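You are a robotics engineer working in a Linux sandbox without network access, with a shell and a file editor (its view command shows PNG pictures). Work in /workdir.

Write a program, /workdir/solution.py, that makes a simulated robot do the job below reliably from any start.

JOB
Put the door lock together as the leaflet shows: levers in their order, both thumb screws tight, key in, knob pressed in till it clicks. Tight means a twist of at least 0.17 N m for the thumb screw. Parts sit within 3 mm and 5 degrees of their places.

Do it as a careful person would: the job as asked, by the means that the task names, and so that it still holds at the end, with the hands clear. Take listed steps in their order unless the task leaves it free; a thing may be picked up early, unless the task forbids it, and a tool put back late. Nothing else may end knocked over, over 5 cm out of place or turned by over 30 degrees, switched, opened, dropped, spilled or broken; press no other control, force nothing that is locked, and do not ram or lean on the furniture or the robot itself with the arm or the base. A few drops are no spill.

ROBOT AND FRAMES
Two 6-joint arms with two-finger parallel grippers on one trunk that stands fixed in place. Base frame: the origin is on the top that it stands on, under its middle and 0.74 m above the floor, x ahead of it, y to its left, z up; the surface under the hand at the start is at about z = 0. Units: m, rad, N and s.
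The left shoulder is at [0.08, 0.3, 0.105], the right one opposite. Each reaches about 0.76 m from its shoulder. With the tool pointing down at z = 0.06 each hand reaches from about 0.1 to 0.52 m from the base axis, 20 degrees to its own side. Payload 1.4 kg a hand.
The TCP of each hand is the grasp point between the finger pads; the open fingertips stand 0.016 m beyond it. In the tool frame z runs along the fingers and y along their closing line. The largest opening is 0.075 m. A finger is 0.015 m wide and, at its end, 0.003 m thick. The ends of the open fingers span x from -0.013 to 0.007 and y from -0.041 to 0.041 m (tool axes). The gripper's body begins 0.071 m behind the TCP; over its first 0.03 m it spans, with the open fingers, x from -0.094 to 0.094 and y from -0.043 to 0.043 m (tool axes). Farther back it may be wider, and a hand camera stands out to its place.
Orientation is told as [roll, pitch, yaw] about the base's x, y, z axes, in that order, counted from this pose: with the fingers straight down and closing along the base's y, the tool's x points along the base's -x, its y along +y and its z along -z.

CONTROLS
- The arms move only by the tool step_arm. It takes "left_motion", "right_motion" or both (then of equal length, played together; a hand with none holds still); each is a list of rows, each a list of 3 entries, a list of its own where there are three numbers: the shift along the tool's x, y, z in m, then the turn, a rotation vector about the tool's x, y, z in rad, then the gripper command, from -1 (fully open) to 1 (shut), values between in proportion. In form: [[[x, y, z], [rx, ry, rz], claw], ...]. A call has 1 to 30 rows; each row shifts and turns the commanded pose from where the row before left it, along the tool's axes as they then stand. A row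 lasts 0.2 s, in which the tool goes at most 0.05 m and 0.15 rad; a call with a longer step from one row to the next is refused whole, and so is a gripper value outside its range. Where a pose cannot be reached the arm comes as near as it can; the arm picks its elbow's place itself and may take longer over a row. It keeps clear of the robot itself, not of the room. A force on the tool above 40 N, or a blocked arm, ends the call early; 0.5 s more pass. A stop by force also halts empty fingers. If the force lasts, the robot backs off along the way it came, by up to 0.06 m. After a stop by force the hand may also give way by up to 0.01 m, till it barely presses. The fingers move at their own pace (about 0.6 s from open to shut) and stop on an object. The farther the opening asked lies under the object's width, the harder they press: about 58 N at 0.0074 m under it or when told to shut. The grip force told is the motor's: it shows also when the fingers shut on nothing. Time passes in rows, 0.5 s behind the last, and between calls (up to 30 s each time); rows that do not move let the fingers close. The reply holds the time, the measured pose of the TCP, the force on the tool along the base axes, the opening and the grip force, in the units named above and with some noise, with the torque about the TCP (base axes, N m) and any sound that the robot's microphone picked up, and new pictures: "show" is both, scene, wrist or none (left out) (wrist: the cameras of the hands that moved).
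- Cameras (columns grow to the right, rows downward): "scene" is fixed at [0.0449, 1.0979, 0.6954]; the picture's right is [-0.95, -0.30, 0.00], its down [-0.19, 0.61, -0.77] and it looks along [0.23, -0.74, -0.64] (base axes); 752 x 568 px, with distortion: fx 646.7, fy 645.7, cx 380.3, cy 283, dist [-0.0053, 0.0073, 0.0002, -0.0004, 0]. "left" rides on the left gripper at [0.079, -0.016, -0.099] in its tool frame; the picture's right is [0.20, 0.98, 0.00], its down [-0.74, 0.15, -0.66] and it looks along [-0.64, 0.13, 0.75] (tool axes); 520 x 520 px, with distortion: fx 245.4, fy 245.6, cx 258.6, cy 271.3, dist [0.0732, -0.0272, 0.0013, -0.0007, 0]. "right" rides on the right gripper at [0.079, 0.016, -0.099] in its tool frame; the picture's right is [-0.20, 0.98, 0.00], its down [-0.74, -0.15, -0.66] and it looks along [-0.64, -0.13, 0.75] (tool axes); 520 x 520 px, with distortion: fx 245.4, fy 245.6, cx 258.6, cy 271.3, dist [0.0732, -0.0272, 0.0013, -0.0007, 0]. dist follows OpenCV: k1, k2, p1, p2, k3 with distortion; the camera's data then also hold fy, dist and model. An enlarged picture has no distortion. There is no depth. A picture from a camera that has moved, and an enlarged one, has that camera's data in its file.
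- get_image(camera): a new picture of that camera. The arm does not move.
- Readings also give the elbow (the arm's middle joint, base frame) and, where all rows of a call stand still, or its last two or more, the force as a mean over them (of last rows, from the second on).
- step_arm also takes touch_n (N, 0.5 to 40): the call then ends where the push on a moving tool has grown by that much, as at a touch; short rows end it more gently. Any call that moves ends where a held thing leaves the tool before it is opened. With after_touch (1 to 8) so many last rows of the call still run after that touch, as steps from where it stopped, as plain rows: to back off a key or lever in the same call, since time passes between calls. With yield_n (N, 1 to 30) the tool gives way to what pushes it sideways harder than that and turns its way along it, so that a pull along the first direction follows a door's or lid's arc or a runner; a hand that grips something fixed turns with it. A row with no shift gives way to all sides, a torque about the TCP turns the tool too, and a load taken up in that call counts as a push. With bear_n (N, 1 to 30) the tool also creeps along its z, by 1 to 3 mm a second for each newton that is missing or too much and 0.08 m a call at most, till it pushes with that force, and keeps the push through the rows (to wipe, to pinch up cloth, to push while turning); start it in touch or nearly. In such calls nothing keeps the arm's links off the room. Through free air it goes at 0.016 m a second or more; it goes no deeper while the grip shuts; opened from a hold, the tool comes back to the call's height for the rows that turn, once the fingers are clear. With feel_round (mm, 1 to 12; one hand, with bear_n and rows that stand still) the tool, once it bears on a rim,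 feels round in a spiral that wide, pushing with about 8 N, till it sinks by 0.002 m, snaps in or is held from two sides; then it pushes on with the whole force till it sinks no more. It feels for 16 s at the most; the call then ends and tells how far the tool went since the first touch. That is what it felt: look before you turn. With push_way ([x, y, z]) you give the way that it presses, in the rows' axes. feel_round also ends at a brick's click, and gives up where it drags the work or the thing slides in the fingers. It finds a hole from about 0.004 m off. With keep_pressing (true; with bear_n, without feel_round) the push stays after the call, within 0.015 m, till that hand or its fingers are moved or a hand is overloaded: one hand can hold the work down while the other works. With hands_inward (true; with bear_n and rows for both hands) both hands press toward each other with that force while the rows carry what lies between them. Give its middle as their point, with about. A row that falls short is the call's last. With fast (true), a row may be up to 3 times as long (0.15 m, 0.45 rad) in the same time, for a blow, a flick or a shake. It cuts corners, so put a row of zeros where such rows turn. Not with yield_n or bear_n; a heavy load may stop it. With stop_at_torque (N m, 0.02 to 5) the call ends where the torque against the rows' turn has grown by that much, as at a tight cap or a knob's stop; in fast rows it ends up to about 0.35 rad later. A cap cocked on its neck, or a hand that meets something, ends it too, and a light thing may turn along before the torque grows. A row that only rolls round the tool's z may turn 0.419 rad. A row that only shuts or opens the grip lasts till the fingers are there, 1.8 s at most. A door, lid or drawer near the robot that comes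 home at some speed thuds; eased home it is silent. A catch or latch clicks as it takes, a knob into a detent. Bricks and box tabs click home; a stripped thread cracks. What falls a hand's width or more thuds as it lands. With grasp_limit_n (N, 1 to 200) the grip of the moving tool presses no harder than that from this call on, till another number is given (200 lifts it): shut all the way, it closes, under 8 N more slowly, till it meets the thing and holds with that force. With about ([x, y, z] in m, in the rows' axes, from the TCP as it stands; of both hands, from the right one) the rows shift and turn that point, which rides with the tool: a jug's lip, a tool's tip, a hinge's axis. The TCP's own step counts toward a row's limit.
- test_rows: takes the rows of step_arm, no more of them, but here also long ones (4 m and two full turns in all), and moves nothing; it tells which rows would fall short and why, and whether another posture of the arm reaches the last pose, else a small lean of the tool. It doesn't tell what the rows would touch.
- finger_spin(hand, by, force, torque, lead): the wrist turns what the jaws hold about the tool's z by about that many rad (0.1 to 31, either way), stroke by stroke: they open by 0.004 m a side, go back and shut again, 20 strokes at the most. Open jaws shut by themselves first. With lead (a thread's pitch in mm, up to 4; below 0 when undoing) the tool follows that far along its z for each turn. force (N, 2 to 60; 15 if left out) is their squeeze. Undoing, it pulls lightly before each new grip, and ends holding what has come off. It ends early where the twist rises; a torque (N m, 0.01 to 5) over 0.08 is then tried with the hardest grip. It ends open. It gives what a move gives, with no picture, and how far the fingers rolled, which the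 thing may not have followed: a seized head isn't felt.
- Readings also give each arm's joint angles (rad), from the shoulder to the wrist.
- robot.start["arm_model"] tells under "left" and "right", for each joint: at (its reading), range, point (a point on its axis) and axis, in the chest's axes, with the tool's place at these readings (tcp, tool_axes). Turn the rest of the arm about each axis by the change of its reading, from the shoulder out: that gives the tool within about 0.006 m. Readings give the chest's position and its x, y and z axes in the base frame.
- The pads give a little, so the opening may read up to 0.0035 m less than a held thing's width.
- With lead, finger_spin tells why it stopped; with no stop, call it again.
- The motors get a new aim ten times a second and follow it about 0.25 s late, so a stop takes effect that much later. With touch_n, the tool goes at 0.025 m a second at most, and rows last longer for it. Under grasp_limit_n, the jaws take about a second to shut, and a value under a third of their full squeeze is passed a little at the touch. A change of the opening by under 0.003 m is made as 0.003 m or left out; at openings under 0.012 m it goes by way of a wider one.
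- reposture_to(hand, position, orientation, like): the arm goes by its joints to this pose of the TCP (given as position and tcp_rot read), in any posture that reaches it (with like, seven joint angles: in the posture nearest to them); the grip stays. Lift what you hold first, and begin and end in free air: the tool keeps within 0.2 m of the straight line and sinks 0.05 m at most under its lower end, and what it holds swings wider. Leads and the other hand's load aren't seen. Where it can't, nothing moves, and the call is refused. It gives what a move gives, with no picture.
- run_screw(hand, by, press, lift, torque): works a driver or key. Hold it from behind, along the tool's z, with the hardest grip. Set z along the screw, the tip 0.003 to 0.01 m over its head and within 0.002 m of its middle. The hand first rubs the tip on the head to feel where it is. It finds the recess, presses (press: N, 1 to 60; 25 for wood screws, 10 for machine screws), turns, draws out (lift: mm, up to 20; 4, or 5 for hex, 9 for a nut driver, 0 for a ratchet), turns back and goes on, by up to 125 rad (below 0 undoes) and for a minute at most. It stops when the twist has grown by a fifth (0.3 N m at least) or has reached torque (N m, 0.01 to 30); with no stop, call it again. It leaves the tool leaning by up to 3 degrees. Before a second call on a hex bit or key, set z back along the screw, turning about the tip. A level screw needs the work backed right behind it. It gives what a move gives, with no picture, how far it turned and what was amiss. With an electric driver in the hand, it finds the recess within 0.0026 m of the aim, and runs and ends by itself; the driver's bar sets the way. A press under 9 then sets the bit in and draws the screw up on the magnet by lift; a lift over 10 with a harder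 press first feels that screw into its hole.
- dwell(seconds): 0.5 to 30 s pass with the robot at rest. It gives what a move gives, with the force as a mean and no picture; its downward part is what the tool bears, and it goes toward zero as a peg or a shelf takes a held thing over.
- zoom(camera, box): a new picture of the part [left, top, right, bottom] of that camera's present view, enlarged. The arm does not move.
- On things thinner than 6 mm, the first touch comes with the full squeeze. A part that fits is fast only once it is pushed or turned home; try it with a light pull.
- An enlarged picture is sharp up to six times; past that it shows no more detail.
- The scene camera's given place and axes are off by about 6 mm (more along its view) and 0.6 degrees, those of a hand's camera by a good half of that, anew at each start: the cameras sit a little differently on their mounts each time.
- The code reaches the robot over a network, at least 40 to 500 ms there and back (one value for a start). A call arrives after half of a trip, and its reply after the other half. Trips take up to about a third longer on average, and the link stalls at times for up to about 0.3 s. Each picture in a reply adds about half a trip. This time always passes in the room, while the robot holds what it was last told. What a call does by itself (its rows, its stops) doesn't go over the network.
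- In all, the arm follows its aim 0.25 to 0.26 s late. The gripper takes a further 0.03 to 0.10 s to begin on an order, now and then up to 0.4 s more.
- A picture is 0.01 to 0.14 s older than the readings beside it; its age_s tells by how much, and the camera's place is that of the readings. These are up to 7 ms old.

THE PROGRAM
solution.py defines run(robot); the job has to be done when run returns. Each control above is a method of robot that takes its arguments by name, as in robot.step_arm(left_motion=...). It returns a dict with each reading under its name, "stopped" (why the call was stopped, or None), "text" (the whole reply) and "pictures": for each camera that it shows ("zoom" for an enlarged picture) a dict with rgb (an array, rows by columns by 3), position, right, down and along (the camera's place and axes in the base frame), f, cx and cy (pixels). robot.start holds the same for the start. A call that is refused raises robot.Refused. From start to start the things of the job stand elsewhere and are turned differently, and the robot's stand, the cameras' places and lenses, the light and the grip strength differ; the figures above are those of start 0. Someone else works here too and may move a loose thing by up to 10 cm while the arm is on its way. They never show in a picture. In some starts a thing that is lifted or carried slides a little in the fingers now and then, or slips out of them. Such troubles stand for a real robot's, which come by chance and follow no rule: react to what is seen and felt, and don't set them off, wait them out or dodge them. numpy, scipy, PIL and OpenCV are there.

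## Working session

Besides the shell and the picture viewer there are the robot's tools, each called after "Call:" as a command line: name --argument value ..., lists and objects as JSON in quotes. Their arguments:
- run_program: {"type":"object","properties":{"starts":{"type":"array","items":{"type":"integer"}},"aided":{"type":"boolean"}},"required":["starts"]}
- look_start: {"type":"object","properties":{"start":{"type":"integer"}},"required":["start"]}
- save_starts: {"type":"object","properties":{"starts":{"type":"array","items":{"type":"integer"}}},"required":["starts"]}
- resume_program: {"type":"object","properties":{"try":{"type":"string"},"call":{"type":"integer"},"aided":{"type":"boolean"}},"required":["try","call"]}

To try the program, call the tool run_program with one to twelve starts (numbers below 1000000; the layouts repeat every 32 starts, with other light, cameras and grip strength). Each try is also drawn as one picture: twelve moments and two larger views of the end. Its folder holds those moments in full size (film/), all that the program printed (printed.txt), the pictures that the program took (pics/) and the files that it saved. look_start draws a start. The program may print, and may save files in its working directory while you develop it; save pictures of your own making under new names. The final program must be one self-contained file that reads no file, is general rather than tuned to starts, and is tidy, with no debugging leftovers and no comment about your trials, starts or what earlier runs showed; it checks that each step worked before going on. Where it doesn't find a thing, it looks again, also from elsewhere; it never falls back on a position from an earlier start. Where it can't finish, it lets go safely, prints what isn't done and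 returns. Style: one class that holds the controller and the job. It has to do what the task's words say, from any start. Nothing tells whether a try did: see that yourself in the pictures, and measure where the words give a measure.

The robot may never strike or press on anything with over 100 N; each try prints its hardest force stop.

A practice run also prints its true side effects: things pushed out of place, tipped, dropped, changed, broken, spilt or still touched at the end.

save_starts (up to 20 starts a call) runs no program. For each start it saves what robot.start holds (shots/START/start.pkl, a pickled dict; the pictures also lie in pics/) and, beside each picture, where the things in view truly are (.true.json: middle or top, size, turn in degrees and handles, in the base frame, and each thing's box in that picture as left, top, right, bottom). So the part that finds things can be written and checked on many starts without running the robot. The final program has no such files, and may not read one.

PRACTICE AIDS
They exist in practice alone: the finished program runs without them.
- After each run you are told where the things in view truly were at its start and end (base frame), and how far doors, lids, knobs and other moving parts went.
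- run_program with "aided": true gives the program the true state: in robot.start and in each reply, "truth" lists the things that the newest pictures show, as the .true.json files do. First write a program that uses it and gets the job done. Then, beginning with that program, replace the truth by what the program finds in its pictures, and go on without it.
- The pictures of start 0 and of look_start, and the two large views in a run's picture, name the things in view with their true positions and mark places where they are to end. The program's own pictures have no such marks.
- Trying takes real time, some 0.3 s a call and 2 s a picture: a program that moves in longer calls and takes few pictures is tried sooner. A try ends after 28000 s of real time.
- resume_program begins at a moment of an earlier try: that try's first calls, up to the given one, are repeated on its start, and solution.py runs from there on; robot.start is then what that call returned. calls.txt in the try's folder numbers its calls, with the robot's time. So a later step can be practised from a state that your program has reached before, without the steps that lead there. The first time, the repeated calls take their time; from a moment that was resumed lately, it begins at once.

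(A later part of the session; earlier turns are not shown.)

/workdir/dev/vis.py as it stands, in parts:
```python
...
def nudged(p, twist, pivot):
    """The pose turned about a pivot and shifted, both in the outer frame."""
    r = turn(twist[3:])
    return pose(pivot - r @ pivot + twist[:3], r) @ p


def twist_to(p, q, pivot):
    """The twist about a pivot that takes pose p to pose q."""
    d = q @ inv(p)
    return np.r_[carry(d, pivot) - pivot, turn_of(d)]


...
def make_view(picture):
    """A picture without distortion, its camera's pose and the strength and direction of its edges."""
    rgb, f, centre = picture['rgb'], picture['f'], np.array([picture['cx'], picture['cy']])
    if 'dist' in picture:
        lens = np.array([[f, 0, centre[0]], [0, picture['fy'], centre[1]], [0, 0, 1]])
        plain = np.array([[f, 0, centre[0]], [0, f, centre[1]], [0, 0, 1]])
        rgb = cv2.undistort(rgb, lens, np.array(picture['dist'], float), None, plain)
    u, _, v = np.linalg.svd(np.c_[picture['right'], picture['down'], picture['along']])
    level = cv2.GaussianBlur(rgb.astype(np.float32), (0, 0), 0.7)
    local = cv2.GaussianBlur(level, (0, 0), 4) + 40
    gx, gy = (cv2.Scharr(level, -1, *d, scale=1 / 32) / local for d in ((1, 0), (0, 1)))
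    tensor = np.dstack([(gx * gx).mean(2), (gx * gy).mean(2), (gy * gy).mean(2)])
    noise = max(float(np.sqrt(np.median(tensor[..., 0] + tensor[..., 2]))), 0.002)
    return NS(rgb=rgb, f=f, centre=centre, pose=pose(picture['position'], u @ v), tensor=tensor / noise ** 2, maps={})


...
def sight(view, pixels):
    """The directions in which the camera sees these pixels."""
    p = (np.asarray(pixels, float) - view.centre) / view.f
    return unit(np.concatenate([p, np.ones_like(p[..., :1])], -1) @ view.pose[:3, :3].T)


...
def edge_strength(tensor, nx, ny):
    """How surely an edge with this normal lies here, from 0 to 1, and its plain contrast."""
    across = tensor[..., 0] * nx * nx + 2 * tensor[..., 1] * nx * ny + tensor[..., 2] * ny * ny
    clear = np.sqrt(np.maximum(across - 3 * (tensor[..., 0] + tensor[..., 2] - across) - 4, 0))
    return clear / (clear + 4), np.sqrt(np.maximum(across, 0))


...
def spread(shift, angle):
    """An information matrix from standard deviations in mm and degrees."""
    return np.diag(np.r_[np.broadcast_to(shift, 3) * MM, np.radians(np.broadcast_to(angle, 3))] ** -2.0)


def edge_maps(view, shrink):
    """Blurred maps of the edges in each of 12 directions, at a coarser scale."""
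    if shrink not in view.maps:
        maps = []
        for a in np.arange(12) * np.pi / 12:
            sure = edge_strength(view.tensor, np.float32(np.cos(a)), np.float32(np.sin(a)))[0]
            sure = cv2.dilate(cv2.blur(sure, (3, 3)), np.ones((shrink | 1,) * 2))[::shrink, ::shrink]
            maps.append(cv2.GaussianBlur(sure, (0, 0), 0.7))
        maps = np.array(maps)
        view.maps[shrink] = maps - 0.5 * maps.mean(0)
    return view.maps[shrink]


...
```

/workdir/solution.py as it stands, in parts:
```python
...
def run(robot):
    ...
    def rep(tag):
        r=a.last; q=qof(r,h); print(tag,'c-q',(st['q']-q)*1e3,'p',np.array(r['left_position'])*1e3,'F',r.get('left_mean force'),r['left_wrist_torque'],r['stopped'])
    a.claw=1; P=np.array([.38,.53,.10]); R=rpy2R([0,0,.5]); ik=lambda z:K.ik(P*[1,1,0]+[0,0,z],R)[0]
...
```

```bash
mkdir -p /workdir/src && cd /workdir && cat > src/p0_head.py <<'EOF'
"""Puts the door lock together with the left arm, guided by its hand camera.

Things are found by fitting their known edges to the pictures. The lock case is the frame of reference
(origin under its middle, x toward the bolt ends, z up); each sight of it also corrects the arm's model.
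"""
from functools import lru_cache
from types import SimpleNamespace as NS

import cv2
import numpy as np
from scipy import ndimage
from scipy.spatial import cKDTree
from scipy.spatial.transform import Rotation

MM, DEG = 1e-3, np.pi / 180
X, Y, Z = np.eye(3)


# ---------------------------------------------------------------- poses

def unit(v):
    v = np.asarray(v, float)
    return v / np.maximum(np.linalg.norm(v, axis=-1, keepdims=True), 1e-12)


def norm(v):
    return np.linalg.norm(v, axis=-1)


def turn(vector):
    vector = np.array(vector, float)
    return Rotation.from_rotvec(vector.reshape(-1, 3)).as_matrix().reshape(vector.shape + (3,))


def turn_of(p):
    return Rotation.from_matrix(p[..., :3, :3].reshape(-1, 3, 3)).as_rotvec().reshape(p.shape[:-2] + (3,))


def pose(place=(0, 0, 0), axes=np.eye(3)):
    out = np.zeros(np.broadcast_shapes(np.shape(place)[:-1], np.shape(axes)[:-2]) + (4, 4))
    out[..., :3, :3], out[..., :3, 3], out[..., 3, 3] = axes, place, 1
    return out


def spun(vector):
    return pose(axes=turn(vector))


def inv(p):
    back = np.swapaxes(p[..., :3, :3], -1, -2)
    return pose(-(back @ p[..., :3, 3:])[..., 0], back)


def carry(p, points):
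    """Points given in a pose's frame (or in each of several poses), in the outer frame."""
    points = np.asarray(points)
    return points @ np.swapaxes(p[..., :3, :3], -1, -2) + (p[..., None, :3, 3] if points.ndim > 1 else p[..., :3, 3])


def nudged(p, twist, pivot):
    """The pose turned about a pivot and shifted, both in the outer frame."""
    return pose(pivot + twist[..., :3], turn(twist[..., 3:])) @ pose(-pivot) @ p


def twist_to(p, q, pivot):
    """The twist about a pivot that takes pose p to pose q."""
    change = pose(-pivot) @ q @ inv(p) @ pose(pivot)
    return np.concatenate([change[..., :3, 3], turn_of(change)], -1)


def squared_up(axes):
    u, _, v = np.linalg.svd(axes)
    return u @ v


def spread(shift, angle):
    """An information matrix from standard deviations in mm and degrees."""
    return np.diag(np.r_[np.broadcast_to(shift, 3) * MM, np.broadcast_to(angle, 3) * DEG] ** -2.0)


EOF
cat > src/p1_shapes.py <<'EOF'
# ---------------------------------------------------------------- shapes, drawn in mm

def rect(x0, x1, y0, y1):
    return [(x0, y0), (x1, y0), (x1, y1), (x0, y1)]


def prism(ring, z0, z1, cut=False, top=None):
    """An upright solid over a ring of corners; `top` is the ring at z1 if it tapers."""
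    low, high = np.c_[ring, np.full(len(ring), z0)], np.c_[ring if top is None else top, np.full(len(ring), z1)]
    return NS(kind='prism', low=low * 1.0, high=high * 1.0, cut=cut, hull=np.vstack([low, high]))


def lathe(profile, at=(0, 0), cut=False):
    """An upright round solid from its (radius, height) profile, listed from the bottom up."""
    profile = np.array(profile, float)
    hull = [(at[0] + s * r, at[1] + s * r, z) for r, z in profile for s in (-1, 1)]
    return NS(kind='lathe', profile=profile, at=np.array([*at, 0.0]), cut=cut, hull=np.array(hull))


def wire(line, radius):
    """A round wire along closely spaced points."""
    return NS(kind='wire', line=line, radius=radius, cut=False, hull=np.vstack([line - radius, line + radius]))


def post(x, y, a, b, z0, z1, z2, chamfer):
    body, tip = (rect(x - a + c, x + a - c, y - b + c, y + b - c) for c in (0, chamfer))
    return [prism(body, z0, z1), prism(body, z1, z2, top=tip)]


def within(solid, p):
    if solid.kind == 'wire':
        return cKDTree(solid.line).query(p, distance_upper_bound=solid.radius)[0] < solid.radius
    if solid.kind == 'lathe':
        r, z = solid.profile.T
        return norm((p - solid.at)[:, :2]) < np.interp(p[:, 2], z + 1e-6 * np.arange(len(z)), r, left=-1, right=-1)
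    x, y, z = p.T
    t = (z - solid.low[0, 2]) / (solid.high[0, 2] - solid.low[0, 2])
    corners = [low[:2, None] + t * (high - low)[:2, None] for low, high in zip(solid.low, solid.high)]
    odd = np.zeros(len(p), bool)
    for (ax, ay), (bx, by) in zip(corners, corners[1:] + corners[:1]):
        odd ^= ((ay > y) != (by > y)) & (((x - ax) * (by - ay) - (y - ay) * (bx - ax)) * (by - ay) < 0)
    return odd & (t > 0) & (t < 1)


def filled(solids, points):
    out = np.zeros(len(points), bool)
    for solid in solids:
        near = np.flatnonzero(((points > solid.hull.min(0)) & (points < solid.hull.max(0))).all(1))
        out[near[within(solid, points[near])]] = not solid.cut
    return out


def along(a, b, pitch):
    n = max(1, round(norm(b - a) / pitch))
    return a + np.outer((np.arange(n) + 0.5) / n, b - a)


def solid_edges(solid, pitch):
    """Samples of a solid's edges (point, direction) and of its round sides (centre, axis, radius, slope)."""
    edges, sides = [], []
    if solid.kind == 'prism':
        ways = unit(np.roll(solid.low, -1, 0) - solid.low)
        sharp = np.sum(ways * np.roll(ways, 1, 0), 1) < 0.8
        lines = [pair for ring in (solid.low, solid.high) for pair in zip(ring, np.roll(ring, -1, 0))]
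        for a, b in lines + list(zip(solid.low[sharp], solid.high[sharp])):
            edges += [(*p, *unit(b - a)) for p in along(a, b, pitch)]
    elif solid.kind == 'lathe':
        line = np.vstack([(0, solid.profile[0, 1]), solid.profile, (0, solid.profile[-1, 1])])
        ways = unit(np.diff(line, axis=0))
        for (r, z), before, after in zip(solid.profile, ways, ways[1:]):
            if before @ after < 0.8:
                for a in np.linspace(0, 2 * np.pi, max(12, int(2 * np.pi * r / pitch)), endpoint=False):
                    edges.append((*solid.at + (r * np.cos(a), r * np.sin(a), z), -np.sin(a), np.cos(a), 0))
        for a, b, way in zip(solid.profile, solid.profile[1:], ways[1:]):
            if way[1] > 0.1 and not solid.cut:
                sides += [(*solid.at + z * Z, *Z, r, -way[0] / way[1]) for r, z in along(a, b, pitch)]
    else:
        every = max(1, round(pitch / norm(solid.line[1] - solid.line[0])))
        sides = [(*p, *way, solid.radius, 0) for p, way in zip(solid.line, unit(np.gradient(solid.line, axis=0)))][::every]
    return np.reshape(edges, (-1, 6)), np.reshape(sides, (-1, 8))


def build(solids, pitch=1.2, cell=0.5):
    """A shape (m): its edges and round sides for finding it, its filling and skin for sight and clearance."""
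    edges, sides = (np.vstack(each) for each in zip(*(solid_edges(s, pitch) for s in solids)))
    across = unit(np.cross(edges[:, 3:], (0.37, 0.53, 0.76)))
    angles = np.linspace(0, 2 * np.pi, 24, endpoint=False)[:, None, None]
    ring = np.cos(angles) * across + np.sin(angles) * np.cross(edges[:, 3:], across)
    share = filled(solids, (edges[:, :3] + 0.2 * ring).reshape(-1, 3)).reshape(24, -1).sum(0)
    edges = edges[(share > 1) & (share < 23) & (np.abs(share - 12) > 1)]
    hull = np.vstack([s.hull for s in solids if not s.cut])
    low, high = hull.min(0), hull.max(0)
    shape = NS(edge=edges[:, :3] * MM, way=edges[:, 3:], centre=sides[:, :3] * MM, axis=sides[:, 3:6],
               radius=sides[:, 6] * MM, slope=sides[:, 7], low=low * MM, high=high * MM, cell=cell * MM,
               middle=(low + high) / 2 * MM, size=norm(high - low) * MM, core=None, members=())
    if cell:
        corner = low - 1.13 * cell
        grid = np.zeros(np.ceil((high - corner) / cell + 1).astype(int), bool)
        for solid in solids:
            first, last = (np.clip((v - corner) / cell, 0, np.array(grid.shape) - 1).astype(int)
                           for v in (solid.hull.min(0), solid.hull.max(0)))
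            for k in range(first[2], last[2] + 1):
                cells = np.mgrid[first[0]:last[0] + 1, first[1]:last[1] + 1, k:k + 1].reshape(3, -1).T
                grid[tuple(cells[within(solid, corner + (cells + 0.5) * cell)].T)] = not solid.cut
        shape.corner, shape.core = corner * MM, ndimage.binary_erosion(grid)
        skin = (corner + (np.argwhere(grid & ~shape.core) + 0.5) * cell) * MM
        shape.tree, shape.skin = cKDTree(thinned(skin, MM)), thinned(skin, 3 * MM)
    return shape


def thinned(points, spacing):
    cells = np.floor((points - points.min(0)) / spacing).astype(np.int64)
    return points[np.unique(cells @ (1, 1 << 20, 1 << 40), return_index=True)[1]]


def block(x0, x1, y0, y1, z0, z1):
    return build([prism(rect(x0, x1, y0, y1), z0, z1)], pitch=3, cell=0)


def joined(*members):
    """One shape out of several (shape, pose), for finding them together."""
    return NS(members=members, middle=carry(members[0][1], members[0][0].middle), size=members[0][0].size)


def in_core(shape, cells):
    return shape.core.ravel()[np.ravel_multi_index(cells.astype(np.int32).T, shape.core.shape, mode='clip')]


def distance(shape, points, most):
    """How far the points lie from the shape, up to a limit."""
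    out = norm(np.maximum(np.maximum(shape.low - points, points - shape.high), 0))
    near = out < most
    if shape.core is not None and near.any():
        outside = ~in_core(shape, (points[near] - shape.corner) / shape.cell)
        out[near] = np.minimum(shape.tree.query(points[near], distance_upper_bound=most)[0] - shape.cell / 2, most) * outside
    return np.minimum(out, most)


def hidden(shape, points, eye):
    """Which points the shape hides from the eye (all in the shape's frame)."""
    rays = unit(eye - points)
    with np.errstate(divide='ignore', invalid='ignore'):
        a, b = (shape.low - points) / rays, (shape.high - points) / rays
    enter, leave = np.maximum(np.minimum(a, b).max(1), 0.5 * MM), np.minimum(np.maximum(a, b).min(1), norm(eye - points))
    if shape.core is None:
        return leave > enter + MM
    out, live = np.zeros(len(points), bool), np.flatnonzero(leave > enter)
    start = ((points + rays * enter[:, None] - shape.corner) / shape.cell).astype(np.float32)
    rays, left, steps = rays.astype(np.float32), (leave - enter) / shape.cell, np.arange(0, 36, 1.5, dtype=np.float32)
    while len(live):
        out[live] = in_core(shape, start[live, None] + rays[live, None] * steps[:, None]).any(0)
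        steps = steps + 36
        live = live[~out[live] & (left[live] > steps[0])]
    return out


def in_sight(points, eye, things):
    """Which points none of the things (shape, pose) hides."""
    out = np.ones(len(points), bool)
    if len(points):
        way = unit(points.mean(0) - eye)
        cone = np.arccos(np.clip(unit(points - eye) @ way, -1, 1).min())
    for shape, place in things:
        middle = carry(place, shape.middle) - eye
        if out.any() and np.arccos(min(unit(middle) @ way, 1)) < cone + 2 * np.arctan(shape.size / 2 / norm(middle)):
            out[out] = ~hidden(shape, carry(inv(place), points[out]), carry(inv(place), eye))
    return out


def outline(shape, place, eye, others=(), most=None):
    """The shape's edge points that the eye sees, with the normals of their planes of sight, in the outer frame."""
    if shape.members:
        each = [(member, place @ where) for member, where in shape.members]
        found = [outline(*it, eye, [*others, *each[:i], *each[i + 1:]], most) for i, it in enumerate(each)]
        return tuple(np.vstack(v) for v in zip(*found))
    e = carry(inv(place), eye)
    every = 1 + (len(shape.edge) + 2 * len(shape.radius)) // most if most else 1
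    points = shape.edge[::every]
    normals = np.cross(unit(points - e), shape.way[::every])
    keep = norm(normals) > 0.25
    points, normals = points[keep], unit(normals[keep])
    if len(shape.radius):
        centre, axis, radius, slope = (v[::every] for v in (shape.centre, shape.axis, shape.radius, shape.slope))
        height = np.sum((e - centre) * axis, 1)
        out = e - centre - height[:, None] * axis
        cos = ((radius - slope * height) / np.maximum(norm(out), 1e-9))[:, None]
        keep = np.abs(cos[:, 0]) < 0.97
        aside = np.sqrt(1 - np.minimum(cos ** 2, 1)) * np.cross(axis, unit(out))
        for side in (cos * unit(out) + aside, cos * unit(out) - aside):
            points = np.vstack([points, (centre + radius[:, None] * side)[keep]])
            normals = np.vstack([normals, unit(side + slope[:, None] * axis)[keep]])
    keep = ~hidden(shape, points, e)
    points, normals = carry(place, points[keep]), normals[keep] @ place[:3, :3].T
    keep = in_sight(points, eye, others)
    return points[keep], normals[keep]


EOF
cat > src/p2_parts.py <<'EOF'
# ---------------------------------------------------------------- the lock, its board and the hand

PILLARS = ((-58, -2), (52, 2))
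SPINDLE, KEYHOLE = (-20, 26), (-5, -41)
TABLE = -12 * MM


def case_solids():
    solids = [prism(rect(-75.75, 75.75, -51.8, 51.8), 0, 27), prism(rect(-72, 72, -48.1, 48.1), 7, 27, cut=True),
              prism(rect(72, 75.75, 14.2, 37.8), 7, 27, cut=True), prism(rect(72, 75.75, -34.7, -9.3), 7, 27, cut=True),
              lathe([(8.2, 4), (8.2, 7)], SPINDLE, cut=True), lathe([(4, 4), (4, 7)], KEYHOLE, cut=True),
              lathe([(7, 7), (7, 10.2), (2.95, 10.2), (2.95, 24.6), (1.9, 26.6)], (-55, -22)),
              *post(18, -22, 2.95, 2.95, 7, 25.2, 26.5, 1.3)]
    for at in PILLARS:
        solids += [lathe([(5.9, 7), (5.9, 26.15)], at), lathe([(2.9, 10), (2.9, 26.15)], at, cut=True)]
    for y in (18.4, 33.6):
        solids += [prism(rect(21, 29, y - 2.95, y + 2.95), 7, 16.6), prism(rect(-72, -60.2, y - 1.5, y + 1.5), 7, 14.5)]
    return solids


def latch_solids():
    return [prism(rect(-67.5, -5.2, -20.8, 20.8), 0, 11.9), prism(rect(-63.3, -10.5, -17.25, 17.25), 0, 11.9, cut=True),
            prism(rect(-5.2, 33.4, -3.8, 3.8), 0, 11.9),
            prism([(33.4, -10.7), (55.2, -10.7), (67.2, 8), (67.2, 10.7), (33.4, 10.7)], 0, 18.8)]


def follower_solids():
    return [lathe([(7.5, 0), (7.5, 3), (8.95, 3), (8.95, 22.8), (7.45, 22.8), (7.45, 26.8), (6.6, 28)]),
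            prism(rect(-4.33, 4.33, -4.33, 4.33), 0, 28, cut=True),
            prism(rect(-16.9, -12.5, -13.9, 13.9), 3.1, 14.9), prism(rect(-12.5, -5, -4.05, 4.05), 3.1, 14.9)]


def spring_solids():
    t = np.linspace(-0.5, 0.5, 1200)
    return [wire(np.c_[4.65 * np.cos(16 * np.pi * t), 4.65 * np.sin(16 * np.pi * t), 24.3 * t], 0.85)]


def dead_bolt_solids():
    return [prism(rect(-62.5, 25.1, -11.9, 11.9), 0, 3.85), prism(rect(25.1, 62.3, -11.9, 11.9), 0, 18.9),
            prism(rect(-13.2, -2.6, -3.77, 3.77), 0, 3.85, cut=True)]


def lever_solids(belly):
    def corner(x, y, start):
        return [(x + 4.9 * np.cos(a), y + 4.9 * np.sin(a)) for a in (start + np.linspace(0, 90, 5)) * DEG]

    ring = (corner(-45.1, -6.1, 180) + [(-10.4, -11), (-0.3, belly), (17.8, belly), (26, -11)]
            + corner(45.1, -6.1, 270) + corner(45.1, 6.1, 0) + corner(-45.1, 6.1, 90))
    gate = [(24.4, -4.15), (39.4, -4.15), (39.4, 0), (45, 0), (45, 4.15), (24.4, 4.15)]
    return [prism(ring, 0, 4.35), lathe([(3.65, 0), (3.65, 4.35)], (-41, 0), cut=True), prism(gate, 0, 4.35, cut=True)]


def cover_solids():
    x, y = KEYHOLE
    return [prism(rect(-75.8, 75.8, -51.8, 51.8), 0, 3), lathe([(14.8, 3), (14.8, 15)], SPINDLE),
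            lathe([(8.9, 0), (8.9, 15)], SPINDLE, cut=True), lathe([(3.9, 0), (3.9, 3)], KEYHOLE, cut=True),
            prism(rect(-18.5, x, y - 2.35, y + 2.35), 0, 3, cut=True),
            *(lathe([(3.5, 0), (3.5, 3)], at, cut=True) for at in PILLARS)]


def screw_solids():
    return [lathe([(2.5, 0), (2.5, 11.2), (11.35, 11.2), (11.35, 23.4), (9.9, 25)])]


def key_solids():
    a = np.linspace(0, 2 * np.pi, 300)
    return [lathe([(3, 0), (3, 49)]), prism(rect(-12.5, -2, -1.7, 1.7), 4, 20),
            wire(np.c_[10.7 * np.sin(a), 0 * a, 61.5 - 10.7 * np.cos(a)], 2.7)]


def knob_solids():
    ball = [(23 * np.cos(a), 67 + 17.7 * np.sin(a)) for a in np.linspace(-65, 85, 16) * DEG]
    return [prism(rect(-2.8, 2.8, -2.8, 2.8), 0, 2, top=rect(-4, 4, -4, 4)), prism(rect(-4, 4, -4, 4), 2, 36),
            lathe([(12, 36), (12, 38), (8.4, 41), (8.4, 50.9)] + ball)]


FINGER = np.array([(16, -5.7, 5.7, 0, 2.9), (-11, -29.2, 6.3, 0.76, 7.3), (-40, -54.3, 6.6, 2.5, 19),
                   (-54, -80, 7, 3, 26), (-71, -95, 7, 3, 30)])  # z, then x from .. to, then y from .. to


def finger_shape(side):
    rings = [rect(x0, x1, side * y0, side * y1) for _, x0, x1, y0, y1 in FINGER]
    shape = build([prism(rings[i + 1], FINGER[i + 1, 0], FINGER[i, 0], top=rings[i]) for i in range(4)], cell=0.8)
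    plain = shape.edge[:, 2] > -36 * MM
    shape.edge, shape.way = shape.edge[plain], shape.way[plain]
    return shape


@lru_cache
def hand_points(opening):
    """Points (m) on the fingers, the gripper's body and the camera in the tool's frame, with the room each needs."""
    points = []
    for z in (16, 14, 11.5, 9, 6, 3, 0, -4, -8, -13, -19, -26, -34, -43, -54, -64):
        x0, x1, y0, y1 = (np.interp(-z, -FINGER[:, 0], column) for column in FINGER.T[1:])
        for x in np.linspace(x0, x1, 5 if z > -10 else 7):
            points += [(x, side * (opening / MM / 2 + y), z, (16 - z) / 14) for y in (y0, y1) for side in (-1, 1)]
    points += [(x, y, z, 8) for x in np.linspace(-93, 7, 8) for y in np.linspace(-43, 43, 7) for z in (-72, -98)]
    points += [(x, -16, -99, 20) for x in (30, 55, 79)] + [(-82, 0, -110, 20), (-44, 0, -125, 38)]
    return np.array(points) * MM


EOF
cat > src/p3_vision.py <<'EOF'
# ---------------------------------------------------------------- pictures

def make_view(picture):
    """A picture without distortion, its camera's pose and the strength and direction of its edges."""
    rgb, f, centre = picture['rgb'], picture['f'], np.array([picture['cx'], picture['cy']])
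    if 'dist' in picture:
        lens, plain = (np.array([[f, 0, centre[0]], [0, fy, centre[1]], [0, 0, 1]]) for fy in (picture['fy'], f))
        rgb = cv2.undistort(rgb, lens, np.array(picture['dist'], float), None, plain)
    level = cv2.GaussianBlur(rgb.astype(np.float32), (0, 0), 0.7)
    local = cv2.GaussianBlur(level, (0, 0), 4) + 40
    gx, gy = (cv2.Scharr(level, -1, *d, scale=1 / 32) / local for d in ((1, 0), (0, 1)))
    tensor = np.dstack([(gx * gx).mean(2), (gx * gy).mean(2), (gy * gy).mean(2)])
    noise = max(float(np.sqrt(np.median(tensor[..., 0] + tensor[..., 2]))), 0.002)
    axes = squared_up(np.c_[picture['right'], picture['down'], picture['along']])
    return NS(rgb=rgb, f=f, centre=centre, pose=pose(picture['position'], axes), tensor=tensor / noise ** 2, maps={})


def project(view, points):
    p = carry(inv(view.pose), points)
    return view.centre + view.f * p[..., :2] / np.maximum(p[..., 2:], 1e-3), p[..., 2]


def sight(view, pixels):
    """The directions in which the camera sees these pixels."""
    p = (np.asarray(pixels, float) - view.centre) / view.f
    return unit(np.concatenate([p, np.ones_like(p[..., :1])], -1) @ view.pose[:3, :3].T)


def in_picture(view, pixels, margin=2):
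    return ((pixels > margin) & (pixels < np.array(view.rgb.shape[1::-1]) - 1 - margin)).all(-1)


def edge_strength(tensor, nx, ny):
    """How surely an edge with this normal lies here, from 0 to 1, and its plain contrast."""
    across = tensor[..., 0] * nx * nx + 2 * tensor[..., 1] * nx * ny + tensor[..., 2] * ny * ny
    clear = np.sqrt(np.maximum(across - 3 * (tensor[..., 0] + tensor[..., 2] - across) - 4, 0))
    return clear / (clear + 4), np.sqrt(np.maximum(across, 0))


def edge_peaks(view, points, normals, reach):
    """For each model point, the picture's edges along its normal: px per m there, their offsets (px) and weights."""
    pixels, depth = project(view, points)
    flat = normals @ view.pose[:3, :2]
    gain, flat, steps = view.f / depth / norm(flat), unit(flat), np.arange(-reach, reach + 1.0)
    at = (pixels[:, None] + steps[:, None] * flat[:, None]).astype(np.float32)
    sure, size = edge_strength(cv2.remap(view.tensor, at, None, cv2.INTER_LINEAR), flat[:, :1], flat[:, 1:])
    a, b, c = size[:, :-2], size[:, 1:-1], size[:, 2:]
    peak = (b >= a) & (b > c)
    return gain, steps[1:-1] + np.where(peak, 0.5 * (a - c) / np.minimum(a - 2 * b + c, -1e-9), 0), sure[:, 1:-1] * peak


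def refine(view, shape, place, prior, others=(), widths=(4, 2, 1, 0.7), expected=None, most=None):
    """Fit a shape's pose to the view's edges. `prior` is the information matrix of the expected pose."""
    expected = place if expected is None else expected
    pivot = carry(expected, shape.middle)
    for width in widths:
        points, normals = outline(shape, place, view.pose[:3, 3], others, most)
        keep = in_picture(view, project(view, points)[0])
        if keep.sum() < 12:
            return NS(pose=place, score=0.0, count=0, share=0.0, info=prior)
        points, normals = points[keep], normals[keep]
        gain, offsets, weights = edge_peaks(view, points, normals, int(3 * width) + 4)
        rows = np.c_[normals, np.cross(points - pivot, normals)] * gain[:, None]
        step, pull = np.zeros(6), twist_to(place, expected, pivot)
        for _ in range(8):
            miss = offsets - (rows @ step)[:, None]
            like = weights * np.exp(-0.5 * (miss / width) ** 2)
            trust = like / (like.sum(1, keepdims=True) + 0.15) / (2 * width) ** 2
            info = (rows.T * trust.sum(1)) @ rows + prior
            step += np.linalg.solve(info, rows.T @ (trust * miss).sum(1) + prior @ (pull - step))
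        place = nudged(place, step, pivot)
    score = (weights * np.exp(-0.5 * (miss / 1.2) ** 2)).max(1)
    return NS(pose=place, score=float(score.mean()), count=len(score), share=keep.mean(), info=info)


def edge_maps(view, shrink):
    """Blurred maps of the edges in each of 12 directions, at a coarser scale."""
    if shrink not in view.maps:
        maps = []
        for a in np.arange(12, dtype=np.float32) * np.float32(np.pi / 12):
            sure = edge_strength(view.tensor, np.cos(a), np.sin(a))[0]
            sure = cv2.dilate(cv2.blur(sure, (3, 3)), np.ones((shrink | 1,) * 2))[::shrink, ::shrink]
            maps.append(cv2.GaussianBlur(sure, (0, 0), 0.7))
        view.maps[shrink] = np.array(maps) - 0.5 * np.mean(maps, 0)
    return view.maps[shrink]


def slide(view, shape, places, reach, others=(), shrink=3, level=False):
    """Shift each pose across the picture (or along the table) to where its edges fit; gives (score, pose), best first."""
    eye, out = view.pose[:3, 3], []
    r = int(np.ceil(reach * view.f / max(project(view, carry(places[0], shape.middle))[1], 0.05) / shrink))
    padded = np.pad(edge_maps(view, shrink), ((0, 0), (2 * r, 2 * r), (2 * r, 2 * r)))
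    windows = np.lib.stride_tricks.sliding_window_view(padded, (2 * r + 1, 2 * r + 1), (1, 2))
    for place in places:
        points, normals = outline(shape, place, eye, others, 500)
        cells = np.round(project(view, points)[0] / shrink).astype(int) + r
        keep = ((cells >= 0) & (cells < windows.shape[2:0:-1])).all(1)
        flat = normals[keep] @ view.pose[:3, :2]
        bins = np.round(np.arctan2(flat[:, 1], flat[:, 0]) / np.pi * 12).astype(int) % 12
        total = windows[bins, cells[keep, 1], cells[keep, 0]].sum(0) / (len(points) + 10)
        middle = carry(place, shape.middle)
        best = np.array(np.unravel_index(total.argmax(), total.shape)[::-1])
        ray = sight(view, project(view, middle)[0] + (best - r) * shrink)
        if level:
            moved = pose(eye + ray * (middle[2] - eye[2]) / min(ray[2], -0.1) - middle) @ place
        else:
            moved = nudged(place, np.r_[0, 0, 0, np.cross(unit(middle - eye), ray)], eye)
        out.append((float(total.max()), moved))
    return sorted(out, key=lambda each: -each[0])


EOF
cat > tools/mk.py <<'EOF'
import glob,sys
src=''.join(open(f).read() for f in sorted(glob.glob('/workdir/src/p*.py')))
open('/workdir/dev/lock.py','w').write(src)
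if len(sys.argv)>1:
    open('/workdir/solution.py','w').write(src if sys.argv[1]=='final' else "import sys; sys.path.insert(0,'/workdir/dev')\nfrom %s import run\n"%sys.argv[1])
EOF
python tools/mk.py && cd dev && python -c "
import time,lock as L
for n in ('case','latch','follower','spring','dead_bolt','cover','screw','key','knob'):
    t=time.time(); s=L.build(getattr(L,n+'_solids')()); print(n,round(time.time()-t,2),len(s.edge),len(s.radius),len(s.skin),s.tree.n)
t=time.time(); L.finger_shape(1); print(time.time()-t, len(L.hand_points(.03)))
"
```

```text
case 0.48 2723 49 5927 55839
latch 0.05 1108 0 916 9645
follower 0.02 563 22 378 3698
spring 0.02 0 200 127 1091
dead_bolt 0.02 672 0 850 8322
cover 0.06 1256 10 2014 33496
screw 0.01 195 21 234 1956
key 0.02 93 101 252 2524
knob 0.04 434 59 1096 8713
0.03560757637023926 493
```

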